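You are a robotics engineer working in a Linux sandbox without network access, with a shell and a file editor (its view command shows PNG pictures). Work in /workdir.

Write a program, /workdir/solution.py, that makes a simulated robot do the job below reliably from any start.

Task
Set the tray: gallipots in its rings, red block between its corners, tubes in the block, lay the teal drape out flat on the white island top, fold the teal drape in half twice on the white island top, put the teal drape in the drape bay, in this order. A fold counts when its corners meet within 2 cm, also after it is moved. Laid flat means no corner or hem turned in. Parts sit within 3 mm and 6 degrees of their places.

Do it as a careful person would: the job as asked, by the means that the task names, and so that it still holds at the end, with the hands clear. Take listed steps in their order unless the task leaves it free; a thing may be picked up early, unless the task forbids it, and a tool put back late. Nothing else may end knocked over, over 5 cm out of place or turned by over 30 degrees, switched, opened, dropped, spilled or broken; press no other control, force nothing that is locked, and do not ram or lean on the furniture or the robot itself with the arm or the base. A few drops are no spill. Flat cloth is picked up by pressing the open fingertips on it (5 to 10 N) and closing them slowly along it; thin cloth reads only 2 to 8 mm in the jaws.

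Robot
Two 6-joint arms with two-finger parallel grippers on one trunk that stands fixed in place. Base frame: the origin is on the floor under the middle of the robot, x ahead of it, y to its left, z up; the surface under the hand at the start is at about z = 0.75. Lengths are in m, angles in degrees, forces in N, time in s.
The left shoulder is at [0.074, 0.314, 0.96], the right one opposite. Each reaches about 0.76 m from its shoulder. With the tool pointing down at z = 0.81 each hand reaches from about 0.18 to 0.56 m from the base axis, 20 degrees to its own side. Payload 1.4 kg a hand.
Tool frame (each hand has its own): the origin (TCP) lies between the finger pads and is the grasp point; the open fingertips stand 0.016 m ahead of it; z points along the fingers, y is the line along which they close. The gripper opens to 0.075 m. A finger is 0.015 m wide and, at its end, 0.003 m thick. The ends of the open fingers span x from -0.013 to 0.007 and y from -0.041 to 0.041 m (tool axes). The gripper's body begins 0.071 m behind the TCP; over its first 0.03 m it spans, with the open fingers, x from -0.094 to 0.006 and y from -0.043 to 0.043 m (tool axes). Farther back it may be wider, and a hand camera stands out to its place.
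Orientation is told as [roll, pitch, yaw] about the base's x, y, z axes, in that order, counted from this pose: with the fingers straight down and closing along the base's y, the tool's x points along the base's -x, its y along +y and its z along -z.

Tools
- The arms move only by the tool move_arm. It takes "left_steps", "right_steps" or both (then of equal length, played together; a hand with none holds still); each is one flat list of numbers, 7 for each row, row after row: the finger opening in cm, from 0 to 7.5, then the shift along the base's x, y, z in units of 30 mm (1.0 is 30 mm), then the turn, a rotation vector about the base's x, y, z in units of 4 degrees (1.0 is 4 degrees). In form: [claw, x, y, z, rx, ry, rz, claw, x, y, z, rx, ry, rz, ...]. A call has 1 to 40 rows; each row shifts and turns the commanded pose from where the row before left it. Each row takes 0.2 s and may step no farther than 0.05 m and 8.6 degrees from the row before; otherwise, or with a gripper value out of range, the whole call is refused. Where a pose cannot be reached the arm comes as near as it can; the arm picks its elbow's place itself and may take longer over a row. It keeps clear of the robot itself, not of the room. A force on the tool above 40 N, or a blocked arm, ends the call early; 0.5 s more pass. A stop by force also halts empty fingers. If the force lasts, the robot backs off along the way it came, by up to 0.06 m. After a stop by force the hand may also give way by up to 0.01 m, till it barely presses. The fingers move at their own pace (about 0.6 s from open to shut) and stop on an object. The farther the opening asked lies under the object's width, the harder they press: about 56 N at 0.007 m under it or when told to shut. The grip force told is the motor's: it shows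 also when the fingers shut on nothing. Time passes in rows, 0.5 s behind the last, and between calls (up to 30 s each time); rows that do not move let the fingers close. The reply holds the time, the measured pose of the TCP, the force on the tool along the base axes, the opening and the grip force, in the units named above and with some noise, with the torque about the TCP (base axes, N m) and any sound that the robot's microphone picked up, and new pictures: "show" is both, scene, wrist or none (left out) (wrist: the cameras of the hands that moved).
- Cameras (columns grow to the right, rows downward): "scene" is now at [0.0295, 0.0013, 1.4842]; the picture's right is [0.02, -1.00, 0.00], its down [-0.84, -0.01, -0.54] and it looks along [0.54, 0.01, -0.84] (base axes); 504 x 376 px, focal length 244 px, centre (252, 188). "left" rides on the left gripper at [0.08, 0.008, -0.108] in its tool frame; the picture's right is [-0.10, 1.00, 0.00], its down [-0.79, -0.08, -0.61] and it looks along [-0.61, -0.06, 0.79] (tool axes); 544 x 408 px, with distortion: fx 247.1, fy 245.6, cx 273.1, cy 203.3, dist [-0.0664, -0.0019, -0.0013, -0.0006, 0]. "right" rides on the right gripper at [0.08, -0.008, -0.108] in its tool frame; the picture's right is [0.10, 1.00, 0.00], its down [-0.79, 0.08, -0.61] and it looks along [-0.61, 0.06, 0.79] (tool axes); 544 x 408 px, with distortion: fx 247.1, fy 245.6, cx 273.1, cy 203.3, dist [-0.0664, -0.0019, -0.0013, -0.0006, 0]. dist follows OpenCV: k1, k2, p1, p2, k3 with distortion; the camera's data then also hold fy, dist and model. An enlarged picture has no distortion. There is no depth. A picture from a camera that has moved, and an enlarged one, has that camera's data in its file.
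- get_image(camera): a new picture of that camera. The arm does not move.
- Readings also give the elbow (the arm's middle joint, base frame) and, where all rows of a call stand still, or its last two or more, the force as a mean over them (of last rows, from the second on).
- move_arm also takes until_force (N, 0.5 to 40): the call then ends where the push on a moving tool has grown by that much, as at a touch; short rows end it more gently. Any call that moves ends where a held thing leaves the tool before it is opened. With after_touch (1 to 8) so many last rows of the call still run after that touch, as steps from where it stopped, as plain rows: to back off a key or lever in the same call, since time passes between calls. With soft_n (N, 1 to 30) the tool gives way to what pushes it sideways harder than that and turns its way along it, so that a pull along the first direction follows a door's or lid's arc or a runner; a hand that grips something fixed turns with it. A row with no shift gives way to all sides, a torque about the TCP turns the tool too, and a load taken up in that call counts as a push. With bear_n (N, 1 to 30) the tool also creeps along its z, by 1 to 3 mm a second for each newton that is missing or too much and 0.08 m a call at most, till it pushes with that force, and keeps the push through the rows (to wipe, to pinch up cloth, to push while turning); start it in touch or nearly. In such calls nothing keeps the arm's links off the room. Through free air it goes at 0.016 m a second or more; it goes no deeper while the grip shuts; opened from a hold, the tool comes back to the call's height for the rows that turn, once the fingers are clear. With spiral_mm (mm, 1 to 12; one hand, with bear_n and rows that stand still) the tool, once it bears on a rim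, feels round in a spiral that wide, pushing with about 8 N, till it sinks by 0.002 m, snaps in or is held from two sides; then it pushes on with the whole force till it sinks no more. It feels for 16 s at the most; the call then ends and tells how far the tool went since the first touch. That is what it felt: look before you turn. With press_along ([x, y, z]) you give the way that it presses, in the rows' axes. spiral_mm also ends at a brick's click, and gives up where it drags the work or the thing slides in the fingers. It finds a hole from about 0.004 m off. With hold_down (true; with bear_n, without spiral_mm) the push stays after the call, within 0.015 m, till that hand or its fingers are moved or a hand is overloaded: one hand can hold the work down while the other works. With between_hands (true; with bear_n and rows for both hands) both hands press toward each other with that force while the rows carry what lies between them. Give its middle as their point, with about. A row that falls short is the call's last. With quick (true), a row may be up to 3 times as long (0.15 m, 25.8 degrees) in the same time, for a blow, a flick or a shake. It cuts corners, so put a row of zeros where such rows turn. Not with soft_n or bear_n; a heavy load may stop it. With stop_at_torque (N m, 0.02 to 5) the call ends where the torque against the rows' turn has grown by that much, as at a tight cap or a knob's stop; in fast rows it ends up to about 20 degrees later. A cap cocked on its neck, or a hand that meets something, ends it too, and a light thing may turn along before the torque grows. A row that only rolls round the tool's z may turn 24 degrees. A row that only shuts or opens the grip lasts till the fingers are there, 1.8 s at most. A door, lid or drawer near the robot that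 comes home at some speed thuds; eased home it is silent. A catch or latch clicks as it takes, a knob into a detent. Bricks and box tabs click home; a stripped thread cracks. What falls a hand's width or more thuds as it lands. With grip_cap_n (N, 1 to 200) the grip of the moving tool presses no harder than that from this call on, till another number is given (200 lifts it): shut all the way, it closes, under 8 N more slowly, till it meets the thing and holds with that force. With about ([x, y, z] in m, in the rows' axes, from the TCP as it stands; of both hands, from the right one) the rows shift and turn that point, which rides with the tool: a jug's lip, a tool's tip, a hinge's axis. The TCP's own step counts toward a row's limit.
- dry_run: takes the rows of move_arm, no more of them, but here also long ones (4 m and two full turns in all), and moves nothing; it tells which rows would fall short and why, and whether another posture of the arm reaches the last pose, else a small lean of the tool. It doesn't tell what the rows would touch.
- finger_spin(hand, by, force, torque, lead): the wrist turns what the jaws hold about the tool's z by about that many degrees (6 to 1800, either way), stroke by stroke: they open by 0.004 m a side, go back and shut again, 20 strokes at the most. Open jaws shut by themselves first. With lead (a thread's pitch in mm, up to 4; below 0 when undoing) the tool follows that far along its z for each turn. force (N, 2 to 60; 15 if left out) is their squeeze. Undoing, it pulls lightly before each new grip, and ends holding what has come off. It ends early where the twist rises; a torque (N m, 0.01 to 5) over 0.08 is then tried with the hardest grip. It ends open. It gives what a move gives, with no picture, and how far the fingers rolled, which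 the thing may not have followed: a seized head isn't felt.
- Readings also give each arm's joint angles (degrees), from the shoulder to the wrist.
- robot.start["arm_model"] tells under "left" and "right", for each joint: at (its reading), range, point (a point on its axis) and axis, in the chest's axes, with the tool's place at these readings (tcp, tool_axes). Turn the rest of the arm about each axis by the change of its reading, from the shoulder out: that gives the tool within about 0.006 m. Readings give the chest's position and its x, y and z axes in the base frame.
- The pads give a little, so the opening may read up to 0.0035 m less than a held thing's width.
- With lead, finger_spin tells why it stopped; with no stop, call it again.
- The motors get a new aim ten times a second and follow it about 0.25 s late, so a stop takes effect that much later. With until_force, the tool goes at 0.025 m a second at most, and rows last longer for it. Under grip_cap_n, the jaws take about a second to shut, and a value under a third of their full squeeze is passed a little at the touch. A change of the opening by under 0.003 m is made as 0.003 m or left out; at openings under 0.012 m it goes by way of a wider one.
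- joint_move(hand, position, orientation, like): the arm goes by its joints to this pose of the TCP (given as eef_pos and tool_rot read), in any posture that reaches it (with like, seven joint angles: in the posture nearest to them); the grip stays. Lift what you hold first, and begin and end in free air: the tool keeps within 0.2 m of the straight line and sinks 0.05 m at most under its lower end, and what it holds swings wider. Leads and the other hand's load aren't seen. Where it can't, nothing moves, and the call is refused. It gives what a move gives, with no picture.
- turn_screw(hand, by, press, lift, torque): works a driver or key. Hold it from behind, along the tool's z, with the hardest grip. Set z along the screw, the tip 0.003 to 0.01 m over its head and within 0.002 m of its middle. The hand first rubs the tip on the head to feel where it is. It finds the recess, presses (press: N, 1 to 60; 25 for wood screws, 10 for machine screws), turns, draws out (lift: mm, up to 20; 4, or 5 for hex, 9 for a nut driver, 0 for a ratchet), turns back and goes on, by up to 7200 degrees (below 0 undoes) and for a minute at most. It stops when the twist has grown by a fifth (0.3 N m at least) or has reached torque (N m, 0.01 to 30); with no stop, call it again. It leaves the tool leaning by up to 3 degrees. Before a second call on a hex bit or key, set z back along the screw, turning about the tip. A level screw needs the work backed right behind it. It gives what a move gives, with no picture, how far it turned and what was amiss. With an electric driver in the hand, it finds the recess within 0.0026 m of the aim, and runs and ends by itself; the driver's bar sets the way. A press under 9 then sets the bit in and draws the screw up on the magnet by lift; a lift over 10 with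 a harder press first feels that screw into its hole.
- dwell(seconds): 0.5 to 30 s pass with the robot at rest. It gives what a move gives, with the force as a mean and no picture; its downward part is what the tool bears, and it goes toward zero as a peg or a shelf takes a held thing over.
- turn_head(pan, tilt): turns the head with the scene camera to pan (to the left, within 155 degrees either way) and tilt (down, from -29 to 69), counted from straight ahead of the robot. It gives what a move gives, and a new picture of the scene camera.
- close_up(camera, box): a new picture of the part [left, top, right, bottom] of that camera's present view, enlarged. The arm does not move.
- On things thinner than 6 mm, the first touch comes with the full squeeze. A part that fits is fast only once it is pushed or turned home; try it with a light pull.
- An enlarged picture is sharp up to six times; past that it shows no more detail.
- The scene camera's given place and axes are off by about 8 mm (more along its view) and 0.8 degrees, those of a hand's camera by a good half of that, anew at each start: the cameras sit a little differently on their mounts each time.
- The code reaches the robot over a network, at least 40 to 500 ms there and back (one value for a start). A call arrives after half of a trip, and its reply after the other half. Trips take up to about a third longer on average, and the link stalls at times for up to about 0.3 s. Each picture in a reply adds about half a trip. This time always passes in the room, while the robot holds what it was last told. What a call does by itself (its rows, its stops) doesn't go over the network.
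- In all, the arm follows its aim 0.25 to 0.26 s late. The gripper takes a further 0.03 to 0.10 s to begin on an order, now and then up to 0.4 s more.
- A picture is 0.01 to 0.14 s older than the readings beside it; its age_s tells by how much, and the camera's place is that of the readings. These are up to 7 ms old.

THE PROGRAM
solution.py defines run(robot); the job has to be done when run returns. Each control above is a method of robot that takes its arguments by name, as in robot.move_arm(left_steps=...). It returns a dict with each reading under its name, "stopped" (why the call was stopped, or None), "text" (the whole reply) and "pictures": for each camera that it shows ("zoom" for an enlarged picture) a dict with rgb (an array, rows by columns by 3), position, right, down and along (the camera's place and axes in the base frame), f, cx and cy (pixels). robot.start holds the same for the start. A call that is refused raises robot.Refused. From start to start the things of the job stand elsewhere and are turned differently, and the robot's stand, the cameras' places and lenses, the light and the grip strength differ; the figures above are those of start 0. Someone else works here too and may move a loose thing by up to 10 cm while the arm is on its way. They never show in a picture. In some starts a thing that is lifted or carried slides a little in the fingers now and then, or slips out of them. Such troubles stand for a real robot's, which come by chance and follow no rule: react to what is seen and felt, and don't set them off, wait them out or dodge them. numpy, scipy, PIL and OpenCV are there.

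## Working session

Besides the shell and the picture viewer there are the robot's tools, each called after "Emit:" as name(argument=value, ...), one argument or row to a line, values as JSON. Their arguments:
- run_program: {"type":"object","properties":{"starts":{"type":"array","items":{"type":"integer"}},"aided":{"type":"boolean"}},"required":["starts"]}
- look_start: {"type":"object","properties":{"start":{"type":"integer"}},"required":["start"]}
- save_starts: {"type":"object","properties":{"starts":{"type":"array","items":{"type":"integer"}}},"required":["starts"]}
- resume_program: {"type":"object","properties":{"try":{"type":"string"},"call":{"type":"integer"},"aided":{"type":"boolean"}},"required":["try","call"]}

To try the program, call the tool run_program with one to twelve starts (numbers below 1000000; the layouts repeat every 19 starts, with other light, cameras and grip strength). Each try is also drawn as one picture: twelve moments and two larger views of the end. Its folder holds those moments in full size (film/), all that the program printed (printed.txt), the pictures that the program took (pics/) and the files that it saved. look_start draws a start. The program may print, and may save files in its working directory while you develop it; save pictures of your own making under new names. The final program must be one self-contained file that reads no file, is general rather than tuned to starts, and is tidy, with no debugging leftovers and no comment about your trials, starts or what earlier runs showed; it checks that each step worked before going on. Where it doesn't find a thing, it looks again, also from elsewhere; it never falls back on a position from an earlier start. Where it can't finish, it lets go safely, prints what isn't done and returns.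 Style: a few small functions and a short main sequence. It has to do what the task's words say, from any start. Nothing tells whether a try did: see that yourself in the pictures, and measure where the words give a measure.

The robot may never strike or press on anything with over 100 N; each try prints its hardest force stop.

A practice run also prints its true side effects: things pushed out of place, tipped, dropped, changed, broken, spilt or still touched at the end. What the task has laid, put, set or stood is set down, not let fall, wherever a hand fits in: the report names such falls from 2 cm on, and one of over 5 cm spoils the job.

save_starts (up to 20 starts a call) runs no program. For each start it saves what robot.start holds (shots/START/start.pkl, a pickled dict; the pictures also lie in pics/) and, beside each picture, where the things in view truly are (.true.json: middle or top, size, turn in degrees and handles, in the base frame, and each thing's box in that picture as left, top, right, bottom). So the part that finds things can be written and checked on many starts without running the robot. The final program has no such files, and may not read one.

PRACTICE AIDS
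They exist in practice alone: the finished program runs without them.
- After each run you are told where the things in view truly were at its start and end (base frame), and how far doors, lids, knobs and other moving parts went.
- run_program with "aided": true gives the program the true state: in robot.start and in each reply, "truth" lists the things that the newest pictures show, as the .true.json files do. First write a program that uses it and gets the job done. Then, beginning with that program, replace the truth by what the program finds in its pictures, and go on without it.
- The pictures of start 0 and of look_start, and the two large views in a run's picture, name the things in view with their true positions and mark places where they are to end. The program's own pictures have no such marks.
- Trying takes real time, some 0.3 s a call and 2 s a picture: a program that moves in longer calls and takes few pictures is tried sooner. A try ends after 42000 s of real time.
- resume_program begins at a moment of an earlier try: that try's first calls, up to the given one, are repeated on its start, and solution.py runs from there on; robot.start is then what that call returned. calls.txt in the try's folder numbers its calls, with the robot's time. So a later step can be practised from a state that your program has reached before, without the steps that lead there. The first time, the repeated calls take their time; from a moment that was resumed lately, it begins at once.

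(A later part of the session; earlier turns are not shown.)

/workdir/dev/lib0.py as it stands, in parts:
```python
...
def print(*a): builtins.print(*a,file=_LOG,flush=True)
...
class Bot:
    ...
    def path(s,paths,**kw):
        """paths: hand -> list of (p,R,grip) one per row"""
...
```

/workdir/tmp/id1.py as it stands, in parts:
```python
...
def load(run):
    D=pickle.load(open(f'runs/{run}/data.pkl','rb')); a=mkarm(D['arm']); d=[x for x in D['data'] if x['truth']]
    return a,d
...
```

```bash
cd /workdir && cat dev/p4_drape_sight.py dev/p5_drape.py
```

```text
# ---------------------------------------------------------------- seeing the drape

CLOTH = TOP + 0.002                # height of the drape's hems
DRAPE = np.array([0.412, 0.353])    # its length and width


def teal_mask(view):
    """The drape's pixels, with those that its sheen makes pale."""
    red, green, blue = colours(view)
    hue, strength = (blue < 1.12 * green) & (blue > red), (green - red - 4) / (green + red + 1)
    _, labels = cv2.connectedComponents((hue & (strength > 0.075)).astype(np.uint8))
    sure = np.bincount(labels[hue & (strength > 0.22)], minlength=labels.max() + 1)
    return (sure > np.maximum(20, 0.02 * np.bincount(labels.ravel())))[labels] & (labels > 0)


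def teal_outline(view, z=CLOTH):
    """Points along the drape's outline, where it shows against something light."""
    mask = teal_mask(view)
    if mask.sum() < 100:
        return np.zeros((0, 3))
    pixels = outline(view, mask, view.rgb[..., 0])
    lightest = cv2.dilate(colours(view)[0], np.ones((7, 7)))[tuple(np.round(pixels).astype(int).T[::-1])]
    return view.on_level(pixels[lightest > 1.3 * np.median(view.rgb[..., 0][mask]) + 15], z)


def flat_points(points):
    return np.asarray(points, np.float32)[:, :2].copy()


def survey_drape(rig):
    """The drape's outline in an enlarged picture from the head."""
    for view in head_views(rig):
        patches = [view.on_level(pixels_of(blob), CLOTH) for blob in blobs(teal_mask(view), 300)]
        patch = next((patch for patch in patches if np.linalg.norm(patch.mean(0)[:2]) < 0.85), None)
        if patch is not None and view.shows(view.project(patch)).all():
            hull = cv2.convexHull(flat_points(patch))
            points = teal_outline(rig.zoom(np.vstack([patch + [0.03, 0.03, 0], patch - [0.03, 0.03, 0]])))
            points = points[[cv2.pointPolygonTest(hull, point, True) > -0.015 for point in flat_points(points)]]
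            if len(points) > 100:
                return points
    raise Failed("the drape was not found")


def near_hem(points):
    """The left and right ends of the longest straight side that faces the robot."""
    hull = cv2.approxPolyDP(cv2.convexHull(flat_points(points)), 0.012, True)[:, 0]
    ends = max(zip(hull, np.roll(hull, -1, axis=0)), key=lambda side: side[0][1] - side[1][1])
    return [level(end, CLOTH) for end in ends]


def four_corners(points):
    """The corners of an outline: near left, near right, far right and far left."""
    yaw = wrapped(cv2.minAreaRect(flat_points(points))[2], 90)
    return np.array([points[(points @ toward(yaw + angle)).argmax()] for angle in (135, 225, 315, 45)])


def side_lengths(corners):
    return np.linalg.norm(corners - np.roll(corners, -1, axis=0), axis=1)


def sight_corner(points, guess, along, inward, doubt):
    """The corner of an outline, near the guess, from which its sides run these two ways; or None."""
    near = points[np.linalg.norm((points - guess)[:, :2], axis=1) < doubt + 0.015]
    if not len(near):
        return None
    corner = near[(near @ (along + inward)).argmin()]
    sides = [(np.abs((points - corner) @ a - 0.017) < 0.013) & (np.abs((points - corner) @ b) < 0.015)
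             for a, b in ((along, inward), (inward, along))]
    found = np.linalg.norm((corner - guess)[:2]) < doubt and min(side.sum() for side in sides) >= 3
    return corner if found else None


def sight_hem(points, guess, inward):
    """The point of an outline that lies straight in or out from the guess; or None."""
    depth, aside = (points - guess) @ inward, (points - guess) @ np.cross(UP, inward)
    depth = depth[(np.abs(aside) < 0.025) & (np.abs(depth) < 0.03)]
    return guess + inward * np.median(depth) if len(depth) >= 6 else None


def lies_flat(points):
    """Whether an outline is that of the whole drape, with no corner or hem turned in."""
    corners = four_corners(points)
    shortfall = DRAPE[[1, 0, 1, 0]] - side_lengths(corners)
    polygon = flat_points(corners)
    astray = np.percentile([abs(cv2.pointPolygonTest(polygon, point, True)) for point in flat_points(points)], 99)
    return np.abs(shortfall).max() < 0.02 and astray < 0.018


# ---------------------------------------------------------------- holding the drape by a hem

FINGER_END = 0.016
BESIDE = 0.008                 # a hem is taken with one finger on it and one so far beside it
PRESS = 10
LEANS, ROLLS = np.arange(-20, 51, 5), np.arange(-42, 91, 6)
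P = dict(bite=0.028, slack=0.018, reach=0.012, land=0.003, bite2=0.032, reach2=0.012, sweep=0.025)


class Hold:
    """A hand's place on a hem, so far along it from a corner; `inward` points across the hem into the cloth."""

    def __init__(self, arm, corner, along, reach, inward, side, lean=0, roll=0):
        self.arm, self.corner, self.along, self.reach, self.inward = arm, corner, along, reach, inward
        self.side, self.lean, self.roll = side, lean, roll

    @property
    def tip(self):
        return placed(self.arm.pose, [0, 0, FINGER_END])

    def pose(self, tip, lean, roll):
        """The tool's pose, leaning along the hem and rolled inwards about it, with the fingertips there."""
        upright = hand_pose(tip, heading(self.inward) + 90 * self.side, lean)
        axes = turn(np.cross(self.inward, UP) * np.radians(roll)) @ upright[:3, :3]
        return frame(tip - axes[:, 2] * FINGER_END, axes)

    def sight(self, view, doubt):
        """Finds the corner, and the hand's place on the hem, in a picture; tells whether both show."""
        points = teal_outline(view)
        corner = sight_corner(points, self.corner, self.along, self.inward, doubt)
        hem = None if corner is None else sight_hem(points, corner + self.along * self.reach, self.inward)
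        if hem is not None:
            self.corner, self.hem = corner, level(hem, TOP)
        return hem is not None

    def ease(self, tips, roll, other, rolls=ROLLS, force=0):
        """The lean and roll nearest to the wanted ones that reach these places at ease beside the other arm."""
        best = (np.inf, None)
        for cost, *tilt in sorted((1.5 * abs(a - self.lean) + abs(b - roll), a, b) for a in LEANS for b in rolls):
            if cost >= best[0]:
                break
            for tip in tips:
                cost += self.arm.strain(self.pose(tip, *tilt), other, force) / len(tips) if cost < best[0] else 0
            best = min(best, (cost, tilt), key=lambda option: option[0])
        if best[1] is None:
            raise Failed(f"the drape is out of the {self.arm.side} arm's reach")
        return best[1]


def look_at_hem(rig, hold, tilt):
    """Brings the hand over its place on the hem, and returns a picture that shows the corner."""
    arm = hold.arm
    for back, doubt in ((0.07, 0.04), (0.15, 0.12), (0.07, 0.04), (0.11, 0.12), (0.07, 0.04)):
        tip = level(hold.corner + hold.along * hold.reach + hold.inward * 0.01, TOP)
        away = unit(UP * 0.4 - hold.pose(tip, *hold.ease([tip], tilt, NO_BALLS))[:3, 2])
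        over = tip + away * back
        rig.travel({arm: hold.pose(over, *hold.ease([tip + UP * 0.01, over], tilt, rig.hull_beside(arm)))})
        view = rig.look(arm)
        if hold.sight(view, doubt) and doubt < 0.05:
            return view
    raise Slipped("the drape's hem was not where it had been seen")


def scoop(rig, hold, tilt, bite):
    """Presses one fingertip on the cloth and sweeps the hem up against it with the other."""
    arm = hold.arm
    for bite in bite + np.array([0, 0.003, 0.006, 0.009]):
        arm.opening = opening = bite + BESIDE
        view = look_at_hem(rig, hold, tilt)
        for _ in range(4):
            tip = hold.hem + hold.inward * (bite - opening / 2)
            lean, _ = hold.ease([tip, tip + hold.inward * opening / 2], tilt, rig.hull_beside(arm), [tilt], PRESS)
            lower = rig.press(arm, hold.pose(tip, lean, tilt), PRESS)
            view.refresh()
            hold.sight(view, 0.04)
            off = (hold.tip - hold.hem) @ hold.inward + opening / 2 - bite
            log('NOTE press', arm.side, round(lower, 4), 'lean', lean, 'off', round(off, 4), 'J3', round(np.degrees(arm.angles[2])))
            if abs(lower) < 0.004 and abs(off) < 0.004:
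                break
        inner = level(hold.tip + hold.inward * opening / 2, TOP)
        widths = np.r_[np.arange(opening - 0.005, 0.0115, -0.005), 0]
        poses = [hold.pose(inner - hold.inward * max(width, 0.003) / 2, lean, tilt) for width in widths]
        if rig.play({arm: arm.aims(poses, -PRESS * UP)}, {arm: widths}):
            rig.grip([arm], 0)
        rig.move({arm: [shifted(poses[-1], UP * 0.012)]}, speed=0.05, learn=False)
        hold.taken = (inner - hold.hem) @ hold.inward
        log('NOTE scoop', arm.side, arm.width, 'taken', round(hold.taken, 4), 'reach', round((inner - hold.corner) @ hold.along, 4))
        if arm.width > 0.0008:
            hold.reach, hold.start, hold.lean = (inner - hold.corner) @ hold.along, inner, lean
            return
        rig.grip([arm], opening)
        rig.move({arm: [shifted(poses[0], UP * 0.05)]})
    raise Failed("the drape's hem could not be picked up")


def carry(rig, ways, rolls=None, speed=0.12, spare=0):
    """Takes the fingertips of each hold through its points, all in step."""
    last, paths = {hold: hold.tip for hold in ways}, {hold.arm: [] for hold in ways}
    hulls = {arm: arm.hull(arm.angles + arm.offsets) for arm in rig.arms}
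    for index, ends in enumerate(zip(*ways.values())):
        count = int(max(np.linalg.norm(end - last[hold]) for hold, end in zip(ways, ends)) / (0.6 * speed)) + 1
        for tips in np.linspace(list(last.values()), ends, count + 1)[1:]:
            for hold, tip in zip(ways, tips):
                arm, other = hold.arm, hulls[rig.other(hold.arm)]
                pose = hold.pose(tip, *hold.ease([tip + spare], hold.roll if rolls is None else rolls[index], other))
                paths[arm].append(pose)
                hulls[arm] = arm.hull(arm.solve(pose)[0] + arm.offsets)
        last = dict(zip(ways, ends))
    rig.move(paths, speed=speed)
    if any(hold.arm.opening == 0 and hold.arm.width < 0.0008 for hold in ways):
        raise Slipped("the drape slipped out of the fingers")


def let_go(rig, holds, way, stroke, surface=TOP):
    """Sets the hem down, opens the fingers towards the side where it is to fall, and strokes it down that way."""
    widths, aims = [0.012, 0.026, 0.04], {}
    for hold in holds:
        pose = shifted(hold.arm.pose, UP * (surface + 0.003 - hold.tip[2]))
        for _ in range(2):
            lower = rig.press(hold.arm, pose, 4)
            log('NOTE touch', hold.arm.side, round(lower, 4), (hold.arm.pose - pose)[:2, 3], 'roll', np.degrees(np.arcsin(pose[:3, 2] @ way)).round())
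            if abs(lower) < 0.006:
                break
        closing = pose[:3, 1] * np.sign(pose[:3, 1] @ way)
        opened = [shifted(hold.arm.pose, closing * width / 2 + UP * (0.003 + max(0, -closing[2]) * width)) for width in widths]
        aims[hold.arm] = hold.arm.aims(opened, np.zeros(3))
    rig.play(aims, {hold.arm: widths for hold in holds})
    if stroke:
        rig.move({hold.arm: [shifted(hold.arm.pose, way * stroke + UP * 0.002)] for hold in holds}, speed=0.06, learn=False)
    carry(rig, {hold: hold.tip + np.outer([0, -stroke], way) + np.outer([0.035, 0.09], UP) for hold in holds})
    for hold in holds[::-1]:
        rig.travel({hold.arm: rest_pose(hold.arm)})


def easiest(arm, poses, other=NO_BALLS, force=0):
    """The first of some lists of poses that the arm takes at ease, else the least awkward one."""
    best = (np.inf, None)
    for option in poses:
        strain = max(arm.strain(pose, other, force) for pose in option)
        if strain == 0:
            return option
        best = min(best, (strain, option), key=lambda found: found[0])
    if best[1] is None:
        raise Failed(f"a place is out of the {arm.side} arm's reach")
    return best[1]


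def slide_cloth(rig, arm, point, shift, force=5):
    """Presses the shut fingertips on the top layer of the cloth and slides it along."""
    ends = [level(point, CLOTH), level(point + shift, CLOTH)]
    hands = (hand_pose([0, 0, 0], arm.bearing(point) + yaw, lean) for lean in range(0, 51, 5) for yaw in (0, 45, -45, 90, -90))
    start, end = easiest(arm, ([shifted(hand, tip - hand[:3, 2] * FINGER_END) for tip in ends] for hand in hands),
                         rig.hull_beside(arm), force)
    arm.opening = 0.012
    rig.travel({arm: shifted(start, UP * 0.04)})
    for _ in range(3):
        if abs(rig.press(arm, start, force)) < 0.004:
            break
    start, way = arm.pose, unit(shift)
    done, push = 0.0, force * (0.5 * way - UP)
    for _ in range(3):
        lead = np.linalg.norm(shift) - done if done else 0
        steps = np.linspace(done, np.linalg.norm(shift) + lead, 2 + int(np.linalg.norm(shift) / 0.006))[1:]
        rig.play({arm: arm.aims([shifted(start, way * step) for step in steps], push)})
        done = (arm.point - start[:3, 3]) @ way
        log('NOTE slide', start[:3, 3], shift, arm.point - start[:3, 3])
        if done > np.linalg.norm(shift) - 0.002:
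            break
    rig.move({arm: [shifted(arm.pose, UP * 0.012), shifted(arm.pose, UP * 0.07)]}, speed=0.08, learn=False)


# ---------------------------------------------------------------- spreading, folding and stowing the drape

def within_reach(rig):
    """The ends of the drape's near hem, after they have been pushed clear of the robot."""
    for _ in range(3):
        left, right = near_hem(survey_drape(rig))
        across = unit(left - right)
        ends = [(rig.left, left, -across), (rig.right, right, across)]
        close = [(arm, end, along) for arm, end, along in ends if end[0] < 0.258]
        for arm, end, along in close:
            slide_cloth(rig, arm, end + np.cross(across, UP) * 0.05 + along * 0.05, toward(0) * (0.28 - end[0]))
            rig.travel({arm: rest_pose(arm)})
        if not close:
            return left, right
    raise Failed("the drape's hem lies too near the robot")


def spread(rig, tray):
    """Lifts the drape by its near hem till it hangs free, swings it out and lays it down towards the robot."""
    left, right = within_reach(rig)
    across = unit(left - right)
    inward = np.cross(across, UP)
    holds = [Hold(rig.left, left, -across, 0.03, inward, -1), Hold(rig.right, right, across, 0.03, inward, -1)]
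    for hold in holds:
        scoop(rig, hold, 1, 0.029)
    high = DRAPE[0] - holds[0].taken + 0.035
    carry(rig, {hold: [hold.start + inward * 0.1 + UP * 0.17, hold.start + inward * 0.12 + UP * high] for hold in holds},
          [20, 60])
    rim = placed(tray, TRAY_RIM).min(0)
    corner = level([max(0.262, rim[0] - 0.017), min(-0.088, rim[1] - 0.04)], TOP)
    span, run = np.linalg.norm(holds[0].start - holds[1].start), 0.625 - corner[0]
    for hold in holds:
        hold.inward, hold.lean = toward(0), 0
    ends = {hold: corner + [hold.taken, -holds[0].reach - aside, 0] for hold, aside in zip(holds, (0, span))}
    carry(rig, {hold: [end + [run - 0.135, 0, high]] for hold, end in ends.items()}, [75])
    rig.call("dwell", seconds=1.5)
    path = np.array([[run, 0, high], [run - 0.02, 0, run - 0.02], [0.2, 0, 0.225], [0.03, 0, 0.065]])
    carry(rig, {hold: end + path for hold, end in ends.items()}, [75, 70, 45, 10], speed=0.23)
    carry(rig, {hold: [end + UP * 0.02] for hold, end in ends.items()}, speed=0.08)
    let_go(rig, holds, toward(180), 0)


def smooth(rig):
    """Draws the far corners forward where a ridge keeps a side short."""
    corners = four_corners(survey_drape(rig))
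    for near, far, other in (corners[[0, 3, 2]], corners[[1, 2, 3]]):
        way, short = unit(far - near), DRAPE[0] - np.linalg.norm(far - near)
        if short > 0.014:
            slide_cloth(rig, rig.right, far - way * 0.06 + unit(other - far) * 0.045, way * (short - 0.006))
    rig.travel({rig.right: rest_pose(rig.right)})


def fold(rig, holds, length, tilt, bite, crease):
    """Lifts a hem, which draws the opposite one nearer, and lays its corners on that one's.

    The crease comes to lie so far from where the lifted hem was.
    """
    way = holds[0].inward
    for hold in holds[::-1]:
        scoop(rig, hold, tilt, bite)
        carry(rig, {hold: [hold.start + UP * 0.015]}, speed=0.08)
    span, half, ahead = np.linalg.norm(holds[0].start - holds[1].start), length / 2 - bite, crease - 0.02 - bite
    carry(rig, {hold: hold.start + hold.along * P['slack'] / 2 + np.outer([0, ahead, ahead, ahead + 0.005], way)
                + np.outer([0.06, half, half + 0.06, half], UP) for hold in holds})
    free = {hold: hold.corner + way * (crease + length / 2) for hold in holds}
    for short, up in (([], []), ([0.45], [0.68]), ([0.22, 0.07], [0.42, 0.22])):
        ends = {hold: level(free[hold] + hold.along * hold.reach - way * (hold.taken + P['land']), TOP) for hold in holds}
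        closer = max(0, np.linalg.norm(ends[holds[0]] - ends[holds[1]]) - span) / 2
        if short:
            carry(rig, {hold: ends[hold] + (closer + P['slack'] / 2) * hold.along + half * (np.outer(up, UP) - np.outer(short, way))
                        for hold in holds}, speed=0.1)
        for hold in holds if len(short) < 2 else []:
            seen = sight_corner(teal_outline(rig.look(hold.arm)), free[hold], hold.along, -way, 0.07)
            log('NOTE free', hold.arm.side, None if seen is None else (seen[:2], (seen - free[hold])[:2]))
            free[hold] = free[hold] if seen is None else seen
    for hold in holds:
        hold.roll = max(hold.roll, 6)
    carry(rig, {hold: [ends[hold] + closer * hold.along + UP * 0.02] for hold in holds}, speed=0.1, spare=way * 0.04)
    rig.settle({hold.arm: shifted(hold.arm.pose, ends[hold] + closer * hold.along + UP * 0.018 - hold.tip) for hold in holds}, 0.002, 2)
    log('NOTE closer', round(closer, 4), 'tips', [hold.tip for hold in holds], [np.degrees(hold.arm.angles[2]).round() for hold in holds])
    probe(rig, 'over')
    let_go(rig, holds, way, P['sweep'], CLOTH)


def fold_across(rig, tray):
    """The first fold: the left hem goes over onto the right one."""
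    near, _, _, far = four_corners(survey_drape(rig))
    along = unit(far - near)
    way = np.cross(along, UP)
    crease = min(-0.055, placed(tray, TRAY_RIM)[:, 1].min() - 0.03)
    fold(rig, [Hold(rig.left, near, along, P['reach'], way, 1, roll=6),
               Hold(rig.right, far, -along, P['reach'], way, 1, lean=35, roll=-24)],
         DRAPE[1], 1, P['bite'], (near[1] + far[1]) / 2 - crease)


def fold_lengthwise(rig):
    """The second fold: the strip's near end goes over onto its far end."""
    left, right, far_right, far_left = four_corners(survey_drape(rig))
    way = unit(far_left + far_right - left - right)
    across = np.cross(UP, way)
    fold(rig, [Hold(rig.left, left, -across, 0.02, way, -1),
               Hold(rig.right, right, across, P['reach2'], way, 1, lean=35, roll=-6)], DRAPE[0], 3, P['bite2'], 0.045)


def stow(rig, tray):
    """Takes the folded drape by its left side and draws it into the bay."""
    near, right, _, far = corners = four_corners(survey_drape(rig))
    along, width = unit(far - near), side_lengths(corners)[[0, 2]].mean()
    hold = Hold(rig.left, near, along, np.linalg.norm(far - near) / 2, np.cross(along, UP), 1)
    scoop(rig, hold, 5, 0.035)
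    probe(rig, 'held')
    hanging = width - hold.taken
    end = placed(tray, BAY + [0, width / 2 - hold.taken, 0])
    hold.inward = -tray[:3, 1]
    aside = level([end[0], hold.start[1] + 0.03], TOP + hanging - 0.015)
    carry(rig, {hold: [hold.start + UP * 0.07, aside]})
    probe(rig, 'up')
    carry(rig, {hold: [end + hold.inward * 0.11 + UP * (hanging - 0.015), end + hold.inward * 0.03 + UP * 0.05, end + UP * 0.012]})
    probe(rig, 'in')
    let_go(rig, [hold], -hold.inward, 0)
```

```bash
cd /workdir && cat dev/z0.py dev/z1.py dev/e20.py dev/d0.py dev/dbg.py
```

```text
P.update(short=0.015,inset=0.006,slack=0.018,sweep=0,reach=0.015,iron_tilt=2)
def fingers_on(rig, still, way, widths, tilt, force, arms):
    """The hand, and its poses, that keep one fingertip on a point while the other lies so far from it, that way."""
    best=(np.inf,None)
    for lean in range(0,46,5):
        for arm in arms:
            for side in (1,-1):
                hold=Hold(arm,still,None,0,way,side)
                poses=[hold.pose(still+(way*np.cos(np.radians(tilt))+UP*np.sin(np.radians(tilt)))*(w+0.003)/2,lean,tilt) for w in widths]
                cost=lean+max(arm.strain(p,rig.hull_beside(arm),force) for p in (poses[0],poses[-1],shifted(poses[0],UP*0.05)))
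                best=min(best,(cost,(arm,poses)),key=lambda o:o[0])
        if best[0]<=lean+5: break
    if best[1] is None: raise Failed('out of reach')
    return best[1]
def stroke(rig, still, way, start, end, tilt, force, arms):
    widths=np.linspace(start,end,2+int(abs(end-start)/0.006))
    arm,poses=fingers_on(rig,level(still,CLOTH),way,widths,tilt,force,arms)
    arm.opening=start
    rig.travel({arm:shifted(poses[0],UP*0.04)})
    for _ in range(3):
        if abs(rig.press(arm,poses[0],force))<0.004: break
    log('NOTE stroke',arm.side,'err',(arm.point-poses[0][:3,3])*1000,'lean',np.degrees(np.arccos(-poses[0][2,2])).round())
    rig.play({arm:arm.aims(poses[1:]+poses[-1:],-force*UP)},{arm:np.r_[widths[1:],end]})
    log('NOTE stroke end',arm.width,(arm.point-poses[-1][:3,3])*1000)
    rig.move({arm:[shifted(arm.pose,UP*0.012),shifted(arm.pose,UP*0.07)]},speed=0.08,learn=False)
def view_corner(rig,arm,p,out):
    box=p+np.array([[.05,.05,0],[-.05,-.05,0],[.05,-.05,0],[-.05,.05,0]])
    b=arm.bearing(p); arm.opening=0.075
    yaw=b+np.clip(wrapped(heading(-out)-b),-80,80)
    pose,=easiest(arm,([viewing_pose(p,yaw+(b-yaw)*k,lean,0.2)] for k in (0,.3,.6,1) for lean in range(0,36,5)),rig.hull_beside(arm))
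    rig.travel({arm:pose}); return rig.zoom(box,arm)
def fold_z(rig,holds,length,tilt,bite,crease,short,inset):
    way=holds[0].inward
    for hold in holds[::-1]:
        scoop(rig,hold,tilt,bite)
        carry(rig,{hold:[hold.start+UP*0.015]},speed=0.08)
    span,half,ahead=np.linalg.norm(holds[0].start-holds[1].start),length/2-bite,crease-0.02-bite
    carry(rig,{hold:hold.start+hold.along*P['slack']/2+np.outer([0,ahead,ahead,ahead+0.005],way)+np.outer([0.06,half,half+0.06,half],UP) for hold in holds})
    free={hold:hold.corner+way*(crease+length/2) for hold in holds}
    for back,up in (([],[]),([0.45],[0.68]),([0.22,0.07],[0.42,0.22])):
        ends={hold:level(free[hold]+hold.along*(hold.reach+inset)-way*(hold.taken+P['land']+short),TOP) for hold in holds}
        closer=max(0,np.linalg.norm(ends[holds[0]]-ends[holds[1]])-span)/2
        if back:
            carry(rig,{hold:ends[hold]+(closer+max(0,P['slack']/2-inset))*hold.along+half*(np.outer(up,UP)-np.outer(back,way)) for hold in holds},speed=0.1)
        for hold in holds if len(back)<2 else []:
            seen=sight_corner(teal_outline(rig.look(hold.arm)),free[hold],hold.along,-way,0.07)
            log('NOTE free',hold.arm.side,None if seen is None else (seen[:2],(seen-free[hold])[:2]))
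            free[hold]=free[hold] if seen is None else seen
    for hold in holds: hold.roll=max(hold.roll,6)
    carry(rig,{hold:[ends[hold]+closer*hold.along+UP*0.02] for hold in holds},speed=0.1,spare=way*0.04)
    rig.settle({hold.arm:shifted(hold.arm.pose,ends[hold]+closer*hold.along+UP*0.018-hold.tip) for hold in holds},0.002,2)
    log('NOTE closer',round(closer,4),'tips',[hold.tip for hold in holds],[np.degrees(hold.arm.angles[2]).round() for hold in holds])
    probe(rig,'over')
    let_go(rig,holds,way,0,CLOTH)
    return [free[h] for h in holds]
def fold1(rig):
    left,right,far_right,far_left=four_corners(survey_drape(rig))
    way=unit(far_left+far_right-left-right); across=np.cross(UP,way)
    holds=[Hold(rig.left,left,-across,P['reach'],way,-1,roll=6),Hold(rig.right,right,across,P['reach'],way,-1,roll=6)]
    fold_z(rig,holds,DRAPE[0],1,P['bite'],0.01,P['short'],P['inset'])
    return way
def twist(rig,middle,path,force=5):
    """path: list of (point, turn degrees)"""
    arm=rig.right; arm.opening=OPEN
    y0=-path[-1][1]/2
    pose=lambda p,t: hand_pose(level(p,CLOTH+FINGER_END),y0+t)
    rig.travel({arm:shifted(pose(middle,0),UP*0.05)})
    for _ in range(3):
        if abs(rig.press(arm,pose(middle,0),force))<0.004: break
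    rig.move({arm:[pose(*p) for p in path]},speed=0.08,push=-force*UP)
    rig.move({arm:[shifted(arm.pose,UP*0.012),shifted(arm.pose,UP*0.07)]},speed=0.08,learn=False)
def pairs(rig,name,ps=((0,3),(1,2))):
    c=corners(rig); log('NOTE',name,[((c[a]-c[b])*1000).round().astype(int).tolist() for a,b in ps]); return c
def mend(rig,top,bot,way,along,arms,iron=True):
    """truth-driven: iron, then slide"""
    arm=arms[0]
    for step in (['iron'] if iron else [])+['slide','slide','look']:
        c=corners(); guess=level(c[bot],CLOTH)
        v=view_corner(rig,arm,guess,way-along); c=corners()
        seen=sight_corner(teal_outline(v),guess,along,-way,0.03)
        off=np.zeros(3) if seen is None else level(seen-c[bot],0)
        e=c[bot]-c[top]; log('NOTE mend',step,'top-bot',(-e*1000).round(),'cam off',(off*1000).round(),seen is None)
        if step=='iron':
            p=level(c[top],0)+off+along*0.012
            p=p+way*((c[bot]+off-p)@way-P['short']-0.031-0.035)
            stroke(rig,p,way,0.012,0.075,P['iron_tilt'],5,arms)
        elif step=='slide':
            e=level(e,0); d=np.linalg.norm(e)
            if d<0.012 or (e@way<0.008 and -e@along<0.008): continue
            u=-unit(e); still=level(c[bot],0)+off+(along-way)*0.003
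            stroke(rig,still,u,min(0.075,d+0.025),min(0.075,d+0.025)-(d-0.006),2,6,arms)

P.update(reach=0.045,slack=0.01)
def fold_over(rig,holds,length,tilt,bite,crease,over):
    way=holds[0].inward
    for hold in holds[::-1]:
        scoop(rig,hold,tilt,bite)
        carry(rig,{hold:[hold.start+UP*0.015]},speed=0.08)
    span,half,ahead=np.linalg.norm(holds[0].start-holds[1].start),length/2-bite,crease-0.02-bite
    carry(rig,{hold:hold.start+hold.along*P['slack']/2+np.outer([0,ahead,ahead,ahead+0.005],way)+np.outer([0.06,half,half+0.06,half],UP) for hold in holds})
    free={hold:hold.corner+way*(crease+length/2) for hold in holds}
    for hold in holds:
        seen=sight_corner(teal_outline(rig.look(hold.arm)),free[hold],hold.along,-way,0.07)
        log('NOTE free',hold.arm.side,None if seen is None else (seen[:2],(seen-free[hold])[:2]))
        free[hold]=free[hold] if seen is None else seen
    ends={}
    for hold in holds:
        end=level(free[hold]+hold.along*hold.reach+way*(over-hold.taken-0.008),TOP)
        hold.lean=max(hold.lean,P.get('lean',0) if hold.arm is rig.left else 0)
        roll=hold.ease([end+UP*0.01+way*0.04],6,NO_BALLS)[1]
        ends[hold]=end-way*0.0008*(roll-6)
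    closer=max(0,np.linalg.norm(ends[holds[0]]-ends[holds[1]])-span)/2
    carry(rig,{hold:ends[hold]+(closer+P['slack']/2)*hold.along+half*(np.outer([.68,.42,.22],UP)-np.outer([.5,.25,.08],way)) for hold in holds},speed=0.1)
    carry(rig,{hold:[ends[hold]+closer*hold.along+UP*0.02] for hold in holds},speed=0.1,spare=way*0.06)
    log('NOTE closer',round(closer,4),'tips',[hold.tip for hold in holds]); corners(rig)
    let_go(rig,holds,way,0.045,CLOTH)
    return [free[h] for h in holds]
def fold1(rig,over):
    left,right,far_right,far_left=four_corners(survey_drape(rig))
    way=unit(far_left+far_right-left-right); across=np.cross(UP,way)
    holds=[Hold(rig.left,left,-across,P['reach'],way,-1,roll=6),Hold(rig.right,right,across,P['reach'],way,-1,roll=6)]
    return way,fold_over(rig,holds,DRAPE[0],1,P['bite'],0.26-(left[0]+right[0])/2+0.015,over)
def fold2(rig,over):
    left,right,far_right,far_left=four_corners(survey_drape(rig))
    way=unit(far_left+far_right-left-right); across=np.cross(UP,way)
    holds=[Hold(rig.left,left,-across,0.018,way,-1,roll=6),Hold(rig.right,right,across,0.012,way,1,lean=35,roll=6)]
    return way,fold_over(rig,holds,DRAPE[1],3,0.033,0.03,over)
def place_corner(rig,corner,target,along,way,tilt,bite,reach):
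    hold=Hold(rig.right,corner,along,reach,-way,1 if along[1]>0 else -1)
    scoop(rig,hold,tilt,bite); corners(rig)
    place=lambda: level(target+along*hold.reach-way*hold.taken,TOP)
    carry(rig,{hold:[hold.start+UP*0.03,place()+UP*0.05-way*0.015]},speed=0.08)
    for high in (0.035,0.016):
        seen=sight_corner(teal_outline(rig.look(hold.arm)),target,along,-way,0.04); corners()
        log('NOTE under',None if seen is None else (seen[:2],(seen-target)[:2]))
        target=target if seen is None else seen
        carry(rig,{hold:[place()+UP*high]},speed=0.06)
    rig.settle({hold.arm:shifted(hold.arm.pose,place()+UP*0.016-hold.tip)},0.0015,2)
    let_go(rig,[hold],way,0,CLOTH)
def fingertip_poses(rig,arm,tips,force,other,yaws=(0,45,-45,90,-90),leans=range(10,51,5)):
    hands=(hand_pose([0,0,0],arm.bearing(tips[len(tips)//2])+yaw,lean) for lean in leans for yaw in yaws)
    return easiest(arm,([shifted(hand,level(tip,CLOTH)-hand[:3,2]*FINGER_END) for tip in tips] for hand in hands),other,force)
def put_finger(rig,arm,pose,force):
    arm.opening=0
    rig.travel({arm:shifted(pose,UP*0.05)})
    for _ in range(3):
        if abs(rig.press(arm,pose,force))<0.004: break
def lift_fingers(rig,arms):
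    rig.move({arm:[shifted(arm.pose,UP*0.012),shifted(arm.pose,UP*0.08)] for arm in arms},speed=0.08,learn=False)
    for arm in arms: rig.travel({arm:rest_pose(arm)})
def turn_strip(rig):
    c=four_corners(survey_drape(rig)); mid=c.mean(0); a0=heading(c[0]+c[3]-c[1]-c[2])
    knots=np.array([[*mid[:2],a0],[.44,-.29,120],[.47,-.26,150],[.445,-.192,180]])
    path=np.vstack([np.linspace(a,b,4)[1:] for a,b in zip(knots,knots[1:])]); path=np.vstack([knots[:1],path])
    poses={}; other=NO_BALLS
    for arm,s in zip(rig.arms,(1,-1)):
        poses[arm]=fingertip_poses(rig,arm,[level(p,CLOTH)+s*0.12*toward(p[2]) for p in path],4,other,leans=range(30 if s>0 else 15,51,5))
        other=np.vstack([arm.hull(arm.solve(shifted(p,UP*z))[0]+arm.offsets) for p in poses[arm][-1:] for z in (0,0.08)])
        put_finger(rig,arm,poses[arm][0],4)
    rig.move({arm:poses[arm][1:] for arm in rig.arms},speed=0.08,push=-4*UP)
    lift_fingers(rig,rig.arms)
def pinch_move(rig,point,closing,shift):
    widths=np.r_[np.linspace(0.05,0.012,5),0]
    arm,(pose,)=fingers_on(rig,level(point-closing*0.0265,CLOTH),closing,[0.05],0,7,[rig.right])
    arm.opening=0.05
    rig.travel({arm:shifted(pose,UP*0.04)})
    for _ in range(3):
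        if abs(rig.press(arm,pose,7))<0.004: break
    rig.play({arm:[arm.aim]*5},{arm:widths[1:]}); at=arm.pose
    rig.move({arm:[shifted(at,UP*0.015)]},speed=0.05,learn=False)
    log('NOTE pinch',arm.width); pairs(rig,'pinched')
    rig.move({arm:[shifted(at,UP*0.015+shift*1.0)]},speed=0.05); rig.settle({arm:shifted(at,UP*0.014+shift)},0.0015,2)
    pairs(rig,'moved')
    rig.press(arm,shifted(at,shift+UP*0.001),3)
    rig.play({arm:[arm.aim]*4},{arm:[0.012,0.026,0.04,0.05]})
    rig.move({arm:[shifted(arm.pose,UP*0.012),shifted(arm.pose,UP*0.07)]},speed=0.08,learn=False)
def pinch_mend(rig,top,bot,way,along,kind):
    c=corners(rig); e=level(c[bot]-c[top],0)
    v=view_corner(rig,rig.right,level(c[bot],CLOTH),way-along)
    if np.linalg.norm(e)<0.007: return
    closing=[way,along,unit(way+along)][kind]
    pinch_move(rig,c[top]+0.05*(along-way),closing,e); pairs(rig,f'after pinch {top}')
def stow_z(rig,tray):
    left,right,far_right,far_left=c=four_corners(survey_drape(rig))
    way=unit(far_left+far_right-left-right); across=np.cross(UP,way); depth=side_lengths(c)[[1,3]].mean()
    hold=Hold(rig.left,left,-across,np.linalg.norm(left-right)/2,way,-1)
    scoop(rig,hold,4,0.035); probe(rig,'held')
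    hanging=depth-hold.taken+0.01; high=UP*(hanging+0.04)
    carry(rig,{hold:[hold.start+way*0.01+UP*0.06,hold.start+way*0.08+high]},[10,50]); probe(rig,'up')
    hold.inward,hold.lean=tray[:3,0],0
    end=placed(tray,BAY+[-depth/2+hold.taken,hold.reach*-1+np.linalg.norm(left-right)/2,0])
    carry(rig,{hold:[end+hold.inward*0.1+high]},[55]); rig.call('dwell',seconds=1); probe(rig,'turned')
    carry(rig,{hold:[end+hold.inward*0.11+UP*(hanging-0.01),end+hold.inward*0.06+UP*0.09,end+hold.inward*0.01+UP*0.04,end+UP*0.02]},[55,35,10,6])
    probe(rig,'in')
    let_go(rig,[hold],-hold.inward,0,FLOOR+0.004)
def run(robot):
    k=layout(robot); var={0:'S',4:'S',9:'S',3:'S',11:0,14:1,2:2,1:2}[k]; P['lean']=30
    rig,tray=begin(robot); set_tubes(rig,tray); R=rig.right
    try:
        spread(rig,tray); smooth(rig); report(rig,'flat',tray)
        way,free=fold1(rig,0.045 if var=='S' else 0); report(rig,'fold1',tray); pairs(rig,'landed')
        across=np.cross(UP,way)
        if var=='S':
            c=four_corners(survey_drape(rig)); place_corner(rig,c[3],free[0],-across,way,1,0.028,0.04); pairs(rig,'placed left')
            c=four_corners(survey_drape(rig))
            put_finger(rig,rig.left,fingertip_poses(rig,rig.left,[c[3]-way*0.05-across*0.03],4,NO_BALLS)[0],4)
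            place_corner(rig,c[2],free[1],across,way,1,0.028,0.045); lift_fingers(rig,[rig.left]); pairs(rig,'placed right')
            for i,al in ((3,-across),(2,across)): view_corner(rig,R,level(corners()[i],CLOTH),way-al)
        else:
            for _ in range(2):
                pinch_mend(rig,0,3,way,-across,var); pinch_mend(rig,1,2,way,across,var)
        rig.travel({R:rest_pose(R)}); report(rig,'mended',tray); pairs(rig,'mended')
        turn_strip(rig); report(rig,'turned',tray); pairs(rig,'turned')
        way,free=fold2(rig,0.045); report(rig,'fold2',tray); al=-np.cross(UP,way)
        four=((1,2),(0,2),(3,2)); pairs(rig,'over',four)
        c=four_corners(survey_drape(rig)); place_corner(rig,c[3],free[0],al,way,3,0.032,0.03); report(rig,'packet',tray); pairs(rig,'packet',four)
        view_corner(rig,R,level(corners()[2],CLOTH),way-al); rig.travel({R:rest_pose(R)})
        stow_z(rig,tray); report(rig,'bay',tray); pairs(rig,'bay',four)
    except Failed as e:
        import traceback; log('NOTE FAILED',e,[fr.name for fr in traceback.extract_tb(e.__traceback__)]); snap(rig)
def begin(robot):
    if robot.start['time']>1:
        rig,st=restore(robot); return rig,st['tray']
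    rig=Rig(robot); tray=get_bearings(rig)
    log('tray',tray[:3,3],heading(tray[:3,0]),TRUTH['transfer tray'][0]['centre'],rig.head_errors)
    dump(rig,'cal',tray=tray); return rig,tray
def set_tubes(rig,tray):
    for a in rig.arms: a.obstacles=np.array([[*placed(tray,CORNERS+[0,s,z]),0.016] for s in(-0.015,0.015) for z in (0.072,0.05)])
PROBE=[True]
def probe(rig,name):
    if PROBE[0]: log('NOTE probe',name); snap(rig)
def report(rig,name,tray):
    pts=survey_drape(rig); c=corners(); log('NOTE',name,'flat',lies_flat(pts),'sides',side_lengths(four_corners(pts)),'AB DC AD BC AC BD',[int(1000*np.linalg.norm(c[i]-c[j])) for i,j in((0,1),(3,2),(0,3),(1,2),(0,2),(1,3))])
    dump(rig,name,tray=tray)
def set_tubes(rig,tray):
    rim=np.vstack([np.linspace(a,b,16) for a,b in zip(TRAY_RIM,np.roll(TRAY_RIM,1,0))])
    for a in rig.arms: a.obstacles=np.vstack([np.c_[placed(tray,rim)-UP*0.008,np.full(64,0.014)],[[*placed(tray,CORNERS+[0,s,z]),0.016] for s in(-0.015,0.015) for z in (0.072,0.05)]])
def holds_of(rig,st):
    hs=[]
    for a,d in zip(rig.arms,st['holds']):
        h=Hold.__new__(Hold); h.__dict__.update(d); h.arm=a; hs.append(h)
    return hs
LAYOUTS={0: [0.434, -0.245], 1: [0.413, -0.225], 2: [0.353, -0.274], 3: [0.429, -0.178], 4: [0.443, -0.259], 5: [0.461, -0.187], 6: [0.432, -0.176], 7: [0.428, -0.198], 8: [0.418, -0.247], 9: [0.462, -0.344], 10: [0.485, -0.261], 11: [0.469, -0.171], 12: [0.436, -0.18], 13: [0.36, -0.146], 14: [0.379, -0.332], 15: [0.414, -0.339], 16: [0.407, -0.274], 17: [0.376, -0.252], 18: [0.411, -0.253]}
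def layout(robot):
    c=np.array([t for t in robot.start['truth'] if t['name']=='teal drape'][0]['centre'][:2])
    return min(LAYOUTS,key=lambda k:np.linalg.norm(c-LAYOUTS[k]))
def inspect(rig,arm,p,yaws=(90,)):
    box=p+np.array([[.045,.045,0],[-.045,-.045,0],[.045,-.045,0],[-.045,.045,0]])
    for yaw in yaws:
        pose,=easiest(arm,([viewing_pose(p,yaw+dy,lean,0.2)] for lean in range(5,56,5) for dy in (0,-20,-40,-60)),rig.hull_beside(arm))
        rig.travel({arm:pose}); rig.zoom(box,arm)
def true_nudges(rig):
    R=rig.right
    for rnd in range(3):
        rig.travel({R:rest_pose(R)}); c=corners(rig); moved=False
        for top,bot in ((0,1),(3,2)):
            p=level(c[bot],CLOTH)
            rig.zoom(p+np.array([[.06,.06,0],[-.06,-.06,0]]))
        for top,bot in ((0,1),(3,2)):
            p=level(c[bot],CLOTH); e=level(c[bot]-c[top],0)
            if rnd==0: inspect(rig,R,p)
            if np.linalg.norm(e)>0.006 and rnd<2:
                a=unit(level(c[2]+c[1]-2*c[bot],0)); b=np.cross(UP,a); b*=np.sign(b[1])
                slide_cloth(rig,R,level(c[top],CLOTH)+0.02*(a+b),e); moved=True
        if not moved: break
    rig.travel({R:rest_pose(R)})

# ---- development only
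import builtins, pickle, time
np.set_printoptions(precision=4,suppress=True,linewidth=200)
_LOG=open("log.txt","w")
def log(*a): builtins.print(*a,file=_LOG,flush=True)
TRUTH={}
_call=Rig.call
_N=[0]
_T=[time.process_time()]
def call(self,tool,**kw):
    cpu=time.process_time()-_T[0]
    r=_call(self,tool,**kw); _N[0]+=1; _T[0]=time.process_time()
    if r.get('truth'):
        names={t['name'] for t in r['truth']}
        for n in names: TRUTH[n]=[t for t in r['truth'] if t['name']==n]
    s=f"#{_N[0]} {tool} t={r.get('time')}"+(f" cpu={cpu:.1f}" if cpu>1 else '')
    for a in self.arms:
        if a.side+'_steps' in kw:
            e=''
            if hasattr(a,'goal'): e='err '+str(((a.forward(a.angles)[0]-a.forward(a.goal)[0])[:3,3]*1000).round(1))+str(np.degrees(a.angles-a.goal).round(1))
            s+=f" | {a.side[0]} n={len(kw[a.side+'_steps'])//7} at {a.point} {e} F{a.force} w={a.width} g={r[a.side+'_grasp_force']}"
    s+=' '+str({k:v for k,v in kw.items() if not k.endswith('_steps')} or '')
    extra=[l for l in r['text'].split('\n') if not l.startswith(('time','left_','right_','chest','head','left joints','right joints')) and 'times; it has' not in l]
    log(s,*extra)
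    return r
Rig.call=call
_view=Rig.view
VIEWS=[]
def view(self,picture,arm=None):
    v=_view(self,picture,arm); v.n=_N[0]
    pickle.dump(dict(n=_N[0],picture={k:x for k,x in picture.items()},pose=v.pose,side=arm and arm.side,tool=arm.pose if arm else None,width=arm.width if arm else None,arms=[a.pose for a in self.arms],state=[{k:x for k,x in a.__dict__.items()} for a in self.arms],head=self.head_errors,cast=self.casts[arm.side if arm else 'scene'],truth=dict(TRUTH)),open(f'view_{_N[0]:03d}.pkl','wb'))
    return v
Rig.view=view
def dump(rig,name,**extra):
    pickle.dump(dict(arms=[{k:v for k,v in a.__dict__.items()} for a in rig.arms],head=rig.head_errors,casts=rig.casts,scene=(rig.scene.told,rig.scene.lens),n=_N[0],**extra),open(name+'.pkl','wb'))
    log('DUMP',name,'at call',_N[0])
def drape_truth(rig):
    t=TRUTH.get('teal drape')
    if t: log('DRAPE',{k:v for k,v in t[0].items() if k not in('name','corners')}); return np.array(t[0]['own_corners'])

def restore(robot):
    import base64
    sts=[pickle.loads(base64.b64decode(x)) for x in STATE]
    st=min(sts,key=lambda st:sum(np.abs(np.radians(robot.start[d['side']+'_joint angles'])[JOINTS]-d['angles']).sum() for d in st['arms']))
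    rig=Rig.__new__(Rig); rig.robot=robot; rig.arms=[]
    for d in st['arms']:
        a=Arm.__new__(Arm); a.obstacles=np.zeros((0,4)); a.__dict__.update(d); rig.arms.append(a)
    rig.left,rig.right=rig.arms; rig.head_errors=st['head']; _N[0]=st['n']
    rig.casts=st.get('casts') or {c:np.ones(3) for c in('scene','left','right')}
    rig.look()
    return rig,st
def corners(rig=None):
    if rig: rig.look()
    t=TRUTH['teal drape'][0]; c=np.array(t['own_corners'])
    log('DRAPE',(c[:,:3]*1000).round().astype(int).tolist(),{k:v for k,v in t.items() if k not in('name','corners','own_corners','box','centre','size')})
    return c
def snap(rig,pts=None):
    c=corners(rig) if pts is None else pts
    m=np.array(TRUTH['teal drape'][0]['centre']); pts=np.vstack([c,m])
    return rig.zoom(np.vstack([pts+[0.06,0.06,0],pts-[0.06,0.06,0]]))

_clear=Rig.clearance
def clearance(self,aims):
    c=_clear(self,aims)
    if c<0.03: log('NOTE clearance',round(c,3))
    return c
Rig.clearance=clearance
```

```bash
cd /workdir && grep DRAPE runs/044_start11/log.txt | tail -5 | cut -c1-400; python3 - <<'E'
import json
t=json.load(open('shots/0/pics/'+[f for f in __import__('os').listdir('shots/0/pics') if 'scene.true' in f][0])) if __import__('os').path.exists('shots/0/pics') else None
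for x in (t if isinstance(t,list) else t.get('things',t)):
    print(x)
E
cat tmp/vm.py; ls runs/044_start11 | head -30
```

```text
DRAPE [[529, -139, 759], [429, -463, 754], [436, -469, 751], [522, -128, 751]] {'top_z': 0.773, 'lies_open': 0.48}
DRAPE [[529, -139, 759], [429, -463, 754], [436, -469, 751], [522, -128, 751]] {'top_z': 0.773, 'lies_open': 0.48}
DRAPE [[290, -92, 763], [622, -127, 753], [625, -120, 751], [280, -100, 751]] {'top_z': 0.773, 'lies_open': 0.48}
DRAPE [[290, -92, 763], [622, -127, 753], [625, -120, 751], [280, -100, 751]] {'top_z': 0.773, 'lies_open': 0.48}
DRAPE [[290, -92, 763], [622, -127, 753], [625, -120, 751], [280, -100, 751]] {'top_z': 0.773, 'lies_open': 0.48}
{'name': 'steel gallipot', 'centre': [0.287, 0.375, 0.765], 'size': [0.042, 0.042, 0.03], 'yaw': -32.0, 'tilt': 0, 'foot_top_z': [0.75, 0.78], 'box': [122, 235, 140, 251]}
{'name': 'steel gallipot', 'centre': [0.36, 0.375, 0.765], 'size': [0.042, 0.042, 0.03], 'yaw': -90.0, 'tilt': 0, 'foot_top_z': [0.75, 0.78], 'box': [129, 213, 146, 229]}
{'name': 'red tube block', 'centre': [0.425, 0.362, 0.764], 'size': [0.06, 0.032, 0.028], 'yaw': -100.0, 'tilt': 0, 'foot_top_z': [0.75, 0.778], 'box': [135, 196, 159, 211]}
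{'name': 'flushing tube', 'centre': [0.519, 0.37, 0.794], 'size': [0.018, 0.018, 0.08], 'yaw': -107.0, 'tilt': 0, 'foot_top_z': [0.754, 0.834], 'box': [142, 168, 153, 181]}
{'name': 'flushing tube', 'centre': [0.561, 0.357, 0.794], 'size': [0.018, 0.018, 0.08], 'yaw': -107.0, 'tilt': 0, 'foot_top_z': [0.754, 0.834], 'box': [149, 158, 159, 172]}
{'name': 'teal drape', 'centre': [0.434, -0.245, 0.756], 'corners': [[0.354, -0.088, 0.751], [0.28, -0.433, 0.751], [0.496, -0.38, 0.751], [0.569, -0.05, 0.751]], 'top_z': 0.772, 'own_corners': [[0.354, -0.088, 0.751], [0.28, -0.433, 0.751], [0.496, -0.38, 0.751], [0.569, -0.05, 0.751]], 'lies_open': 0.48, 'box': [280, 173, 393, 252]}
{'name': 'white island top', 'top': [0.475, -0.165, 0.75], 'size': [1.21, 0.53], 'yaw': -90.0}
{'name': 'drape bay', 'top': [0.486, 0.18, 0.754], 'size': [0.25, 0.244], 'yaw': -90.0}
{'name': 'transfer tray', 'centre': [0.428, 0.18, 0.76], 'size': [0.26, 0.37, 0.02], 'yaw': -90.0, 'tilt': 0, 'foot_top_z': [0.75, 0.77], 'box': [149, 161, 241, 260]}
{'name': 'island labels drawer', 'centre': [0.36, 0.115, 0.617], 'handles': [[0.2, 0.115, 0.707]], 'moves': 'slides', 'axis': [-1.0, 0.0, 0.0], 'now': 0.0, 'shut_open': [0.0, 0.361], 'box': [123, 275, 310, 282]}
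{'name': 'white tube stand', 'centre': [0.54, 0.363, 0.763], 'size': [0.052, 0.084, 0.026], 'yaw': -107.0, 'tilt': 0, 'foot_top_z': [0.75, 0.776], 'box': [144, 166, 168, 189]}
# vm.py cols scale run:n run:n ... (n may be 'z' for all scene zooms after call 24, 'last')
exec(open('/workdir/tmp/dev.py').read())
cols,sc=int(sys.argv[1]),float(sys.argv[2]); ims=[]
for a in sys.argv[3:]:
    run,ns=a.split(':'); run=glob.glob(f'/workdir/runs/{run.replace("_","_start")}')[0].split('/')[-1]
    for n in ns.split(','):
        V=views(run)
        if n=='z': L=[k for k in V if k>24 and lv(run,k).d['side'] is None and lv(run,k).lens[0,0]>300]
        elif n=='w': L=[k for k in V if k>24 and lv(run,k).d['side']]
        elif n[0]=='-': L=[V[int(n)]]
        else: L=[int(n)]
        for k in L:
            im=cv2.resize(bgr(lv(run,k)),None,fx=sc,fy=sc,interpolation=cv2.INTER_AREA); cv2.putText(im,f'{a.split(":")[0]}#{k}',(3,12),0,0.42,(0,0,255)); ims.append(im)
tile(ims,cols)
cal.pkl
calls.txt
film
film.png
flat.pkl
fold1.pkl
log.txt
mended.pkl
pics
printed.txt
solution.py
turned.pkl
view_000.pkl
view_002.pkl
view_003.pkl
view_005.pkl
view_007.pkl
view_009.pkl
view_011.pkl
view_014.pkl
view_016.pkl
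view_018.pkl
view_020.pkl
view_022.pkl
view_023.pkl
view_025.pkl
view_033.pkl
view_041.pkl
view_059.pkl
view_060.pkl
```

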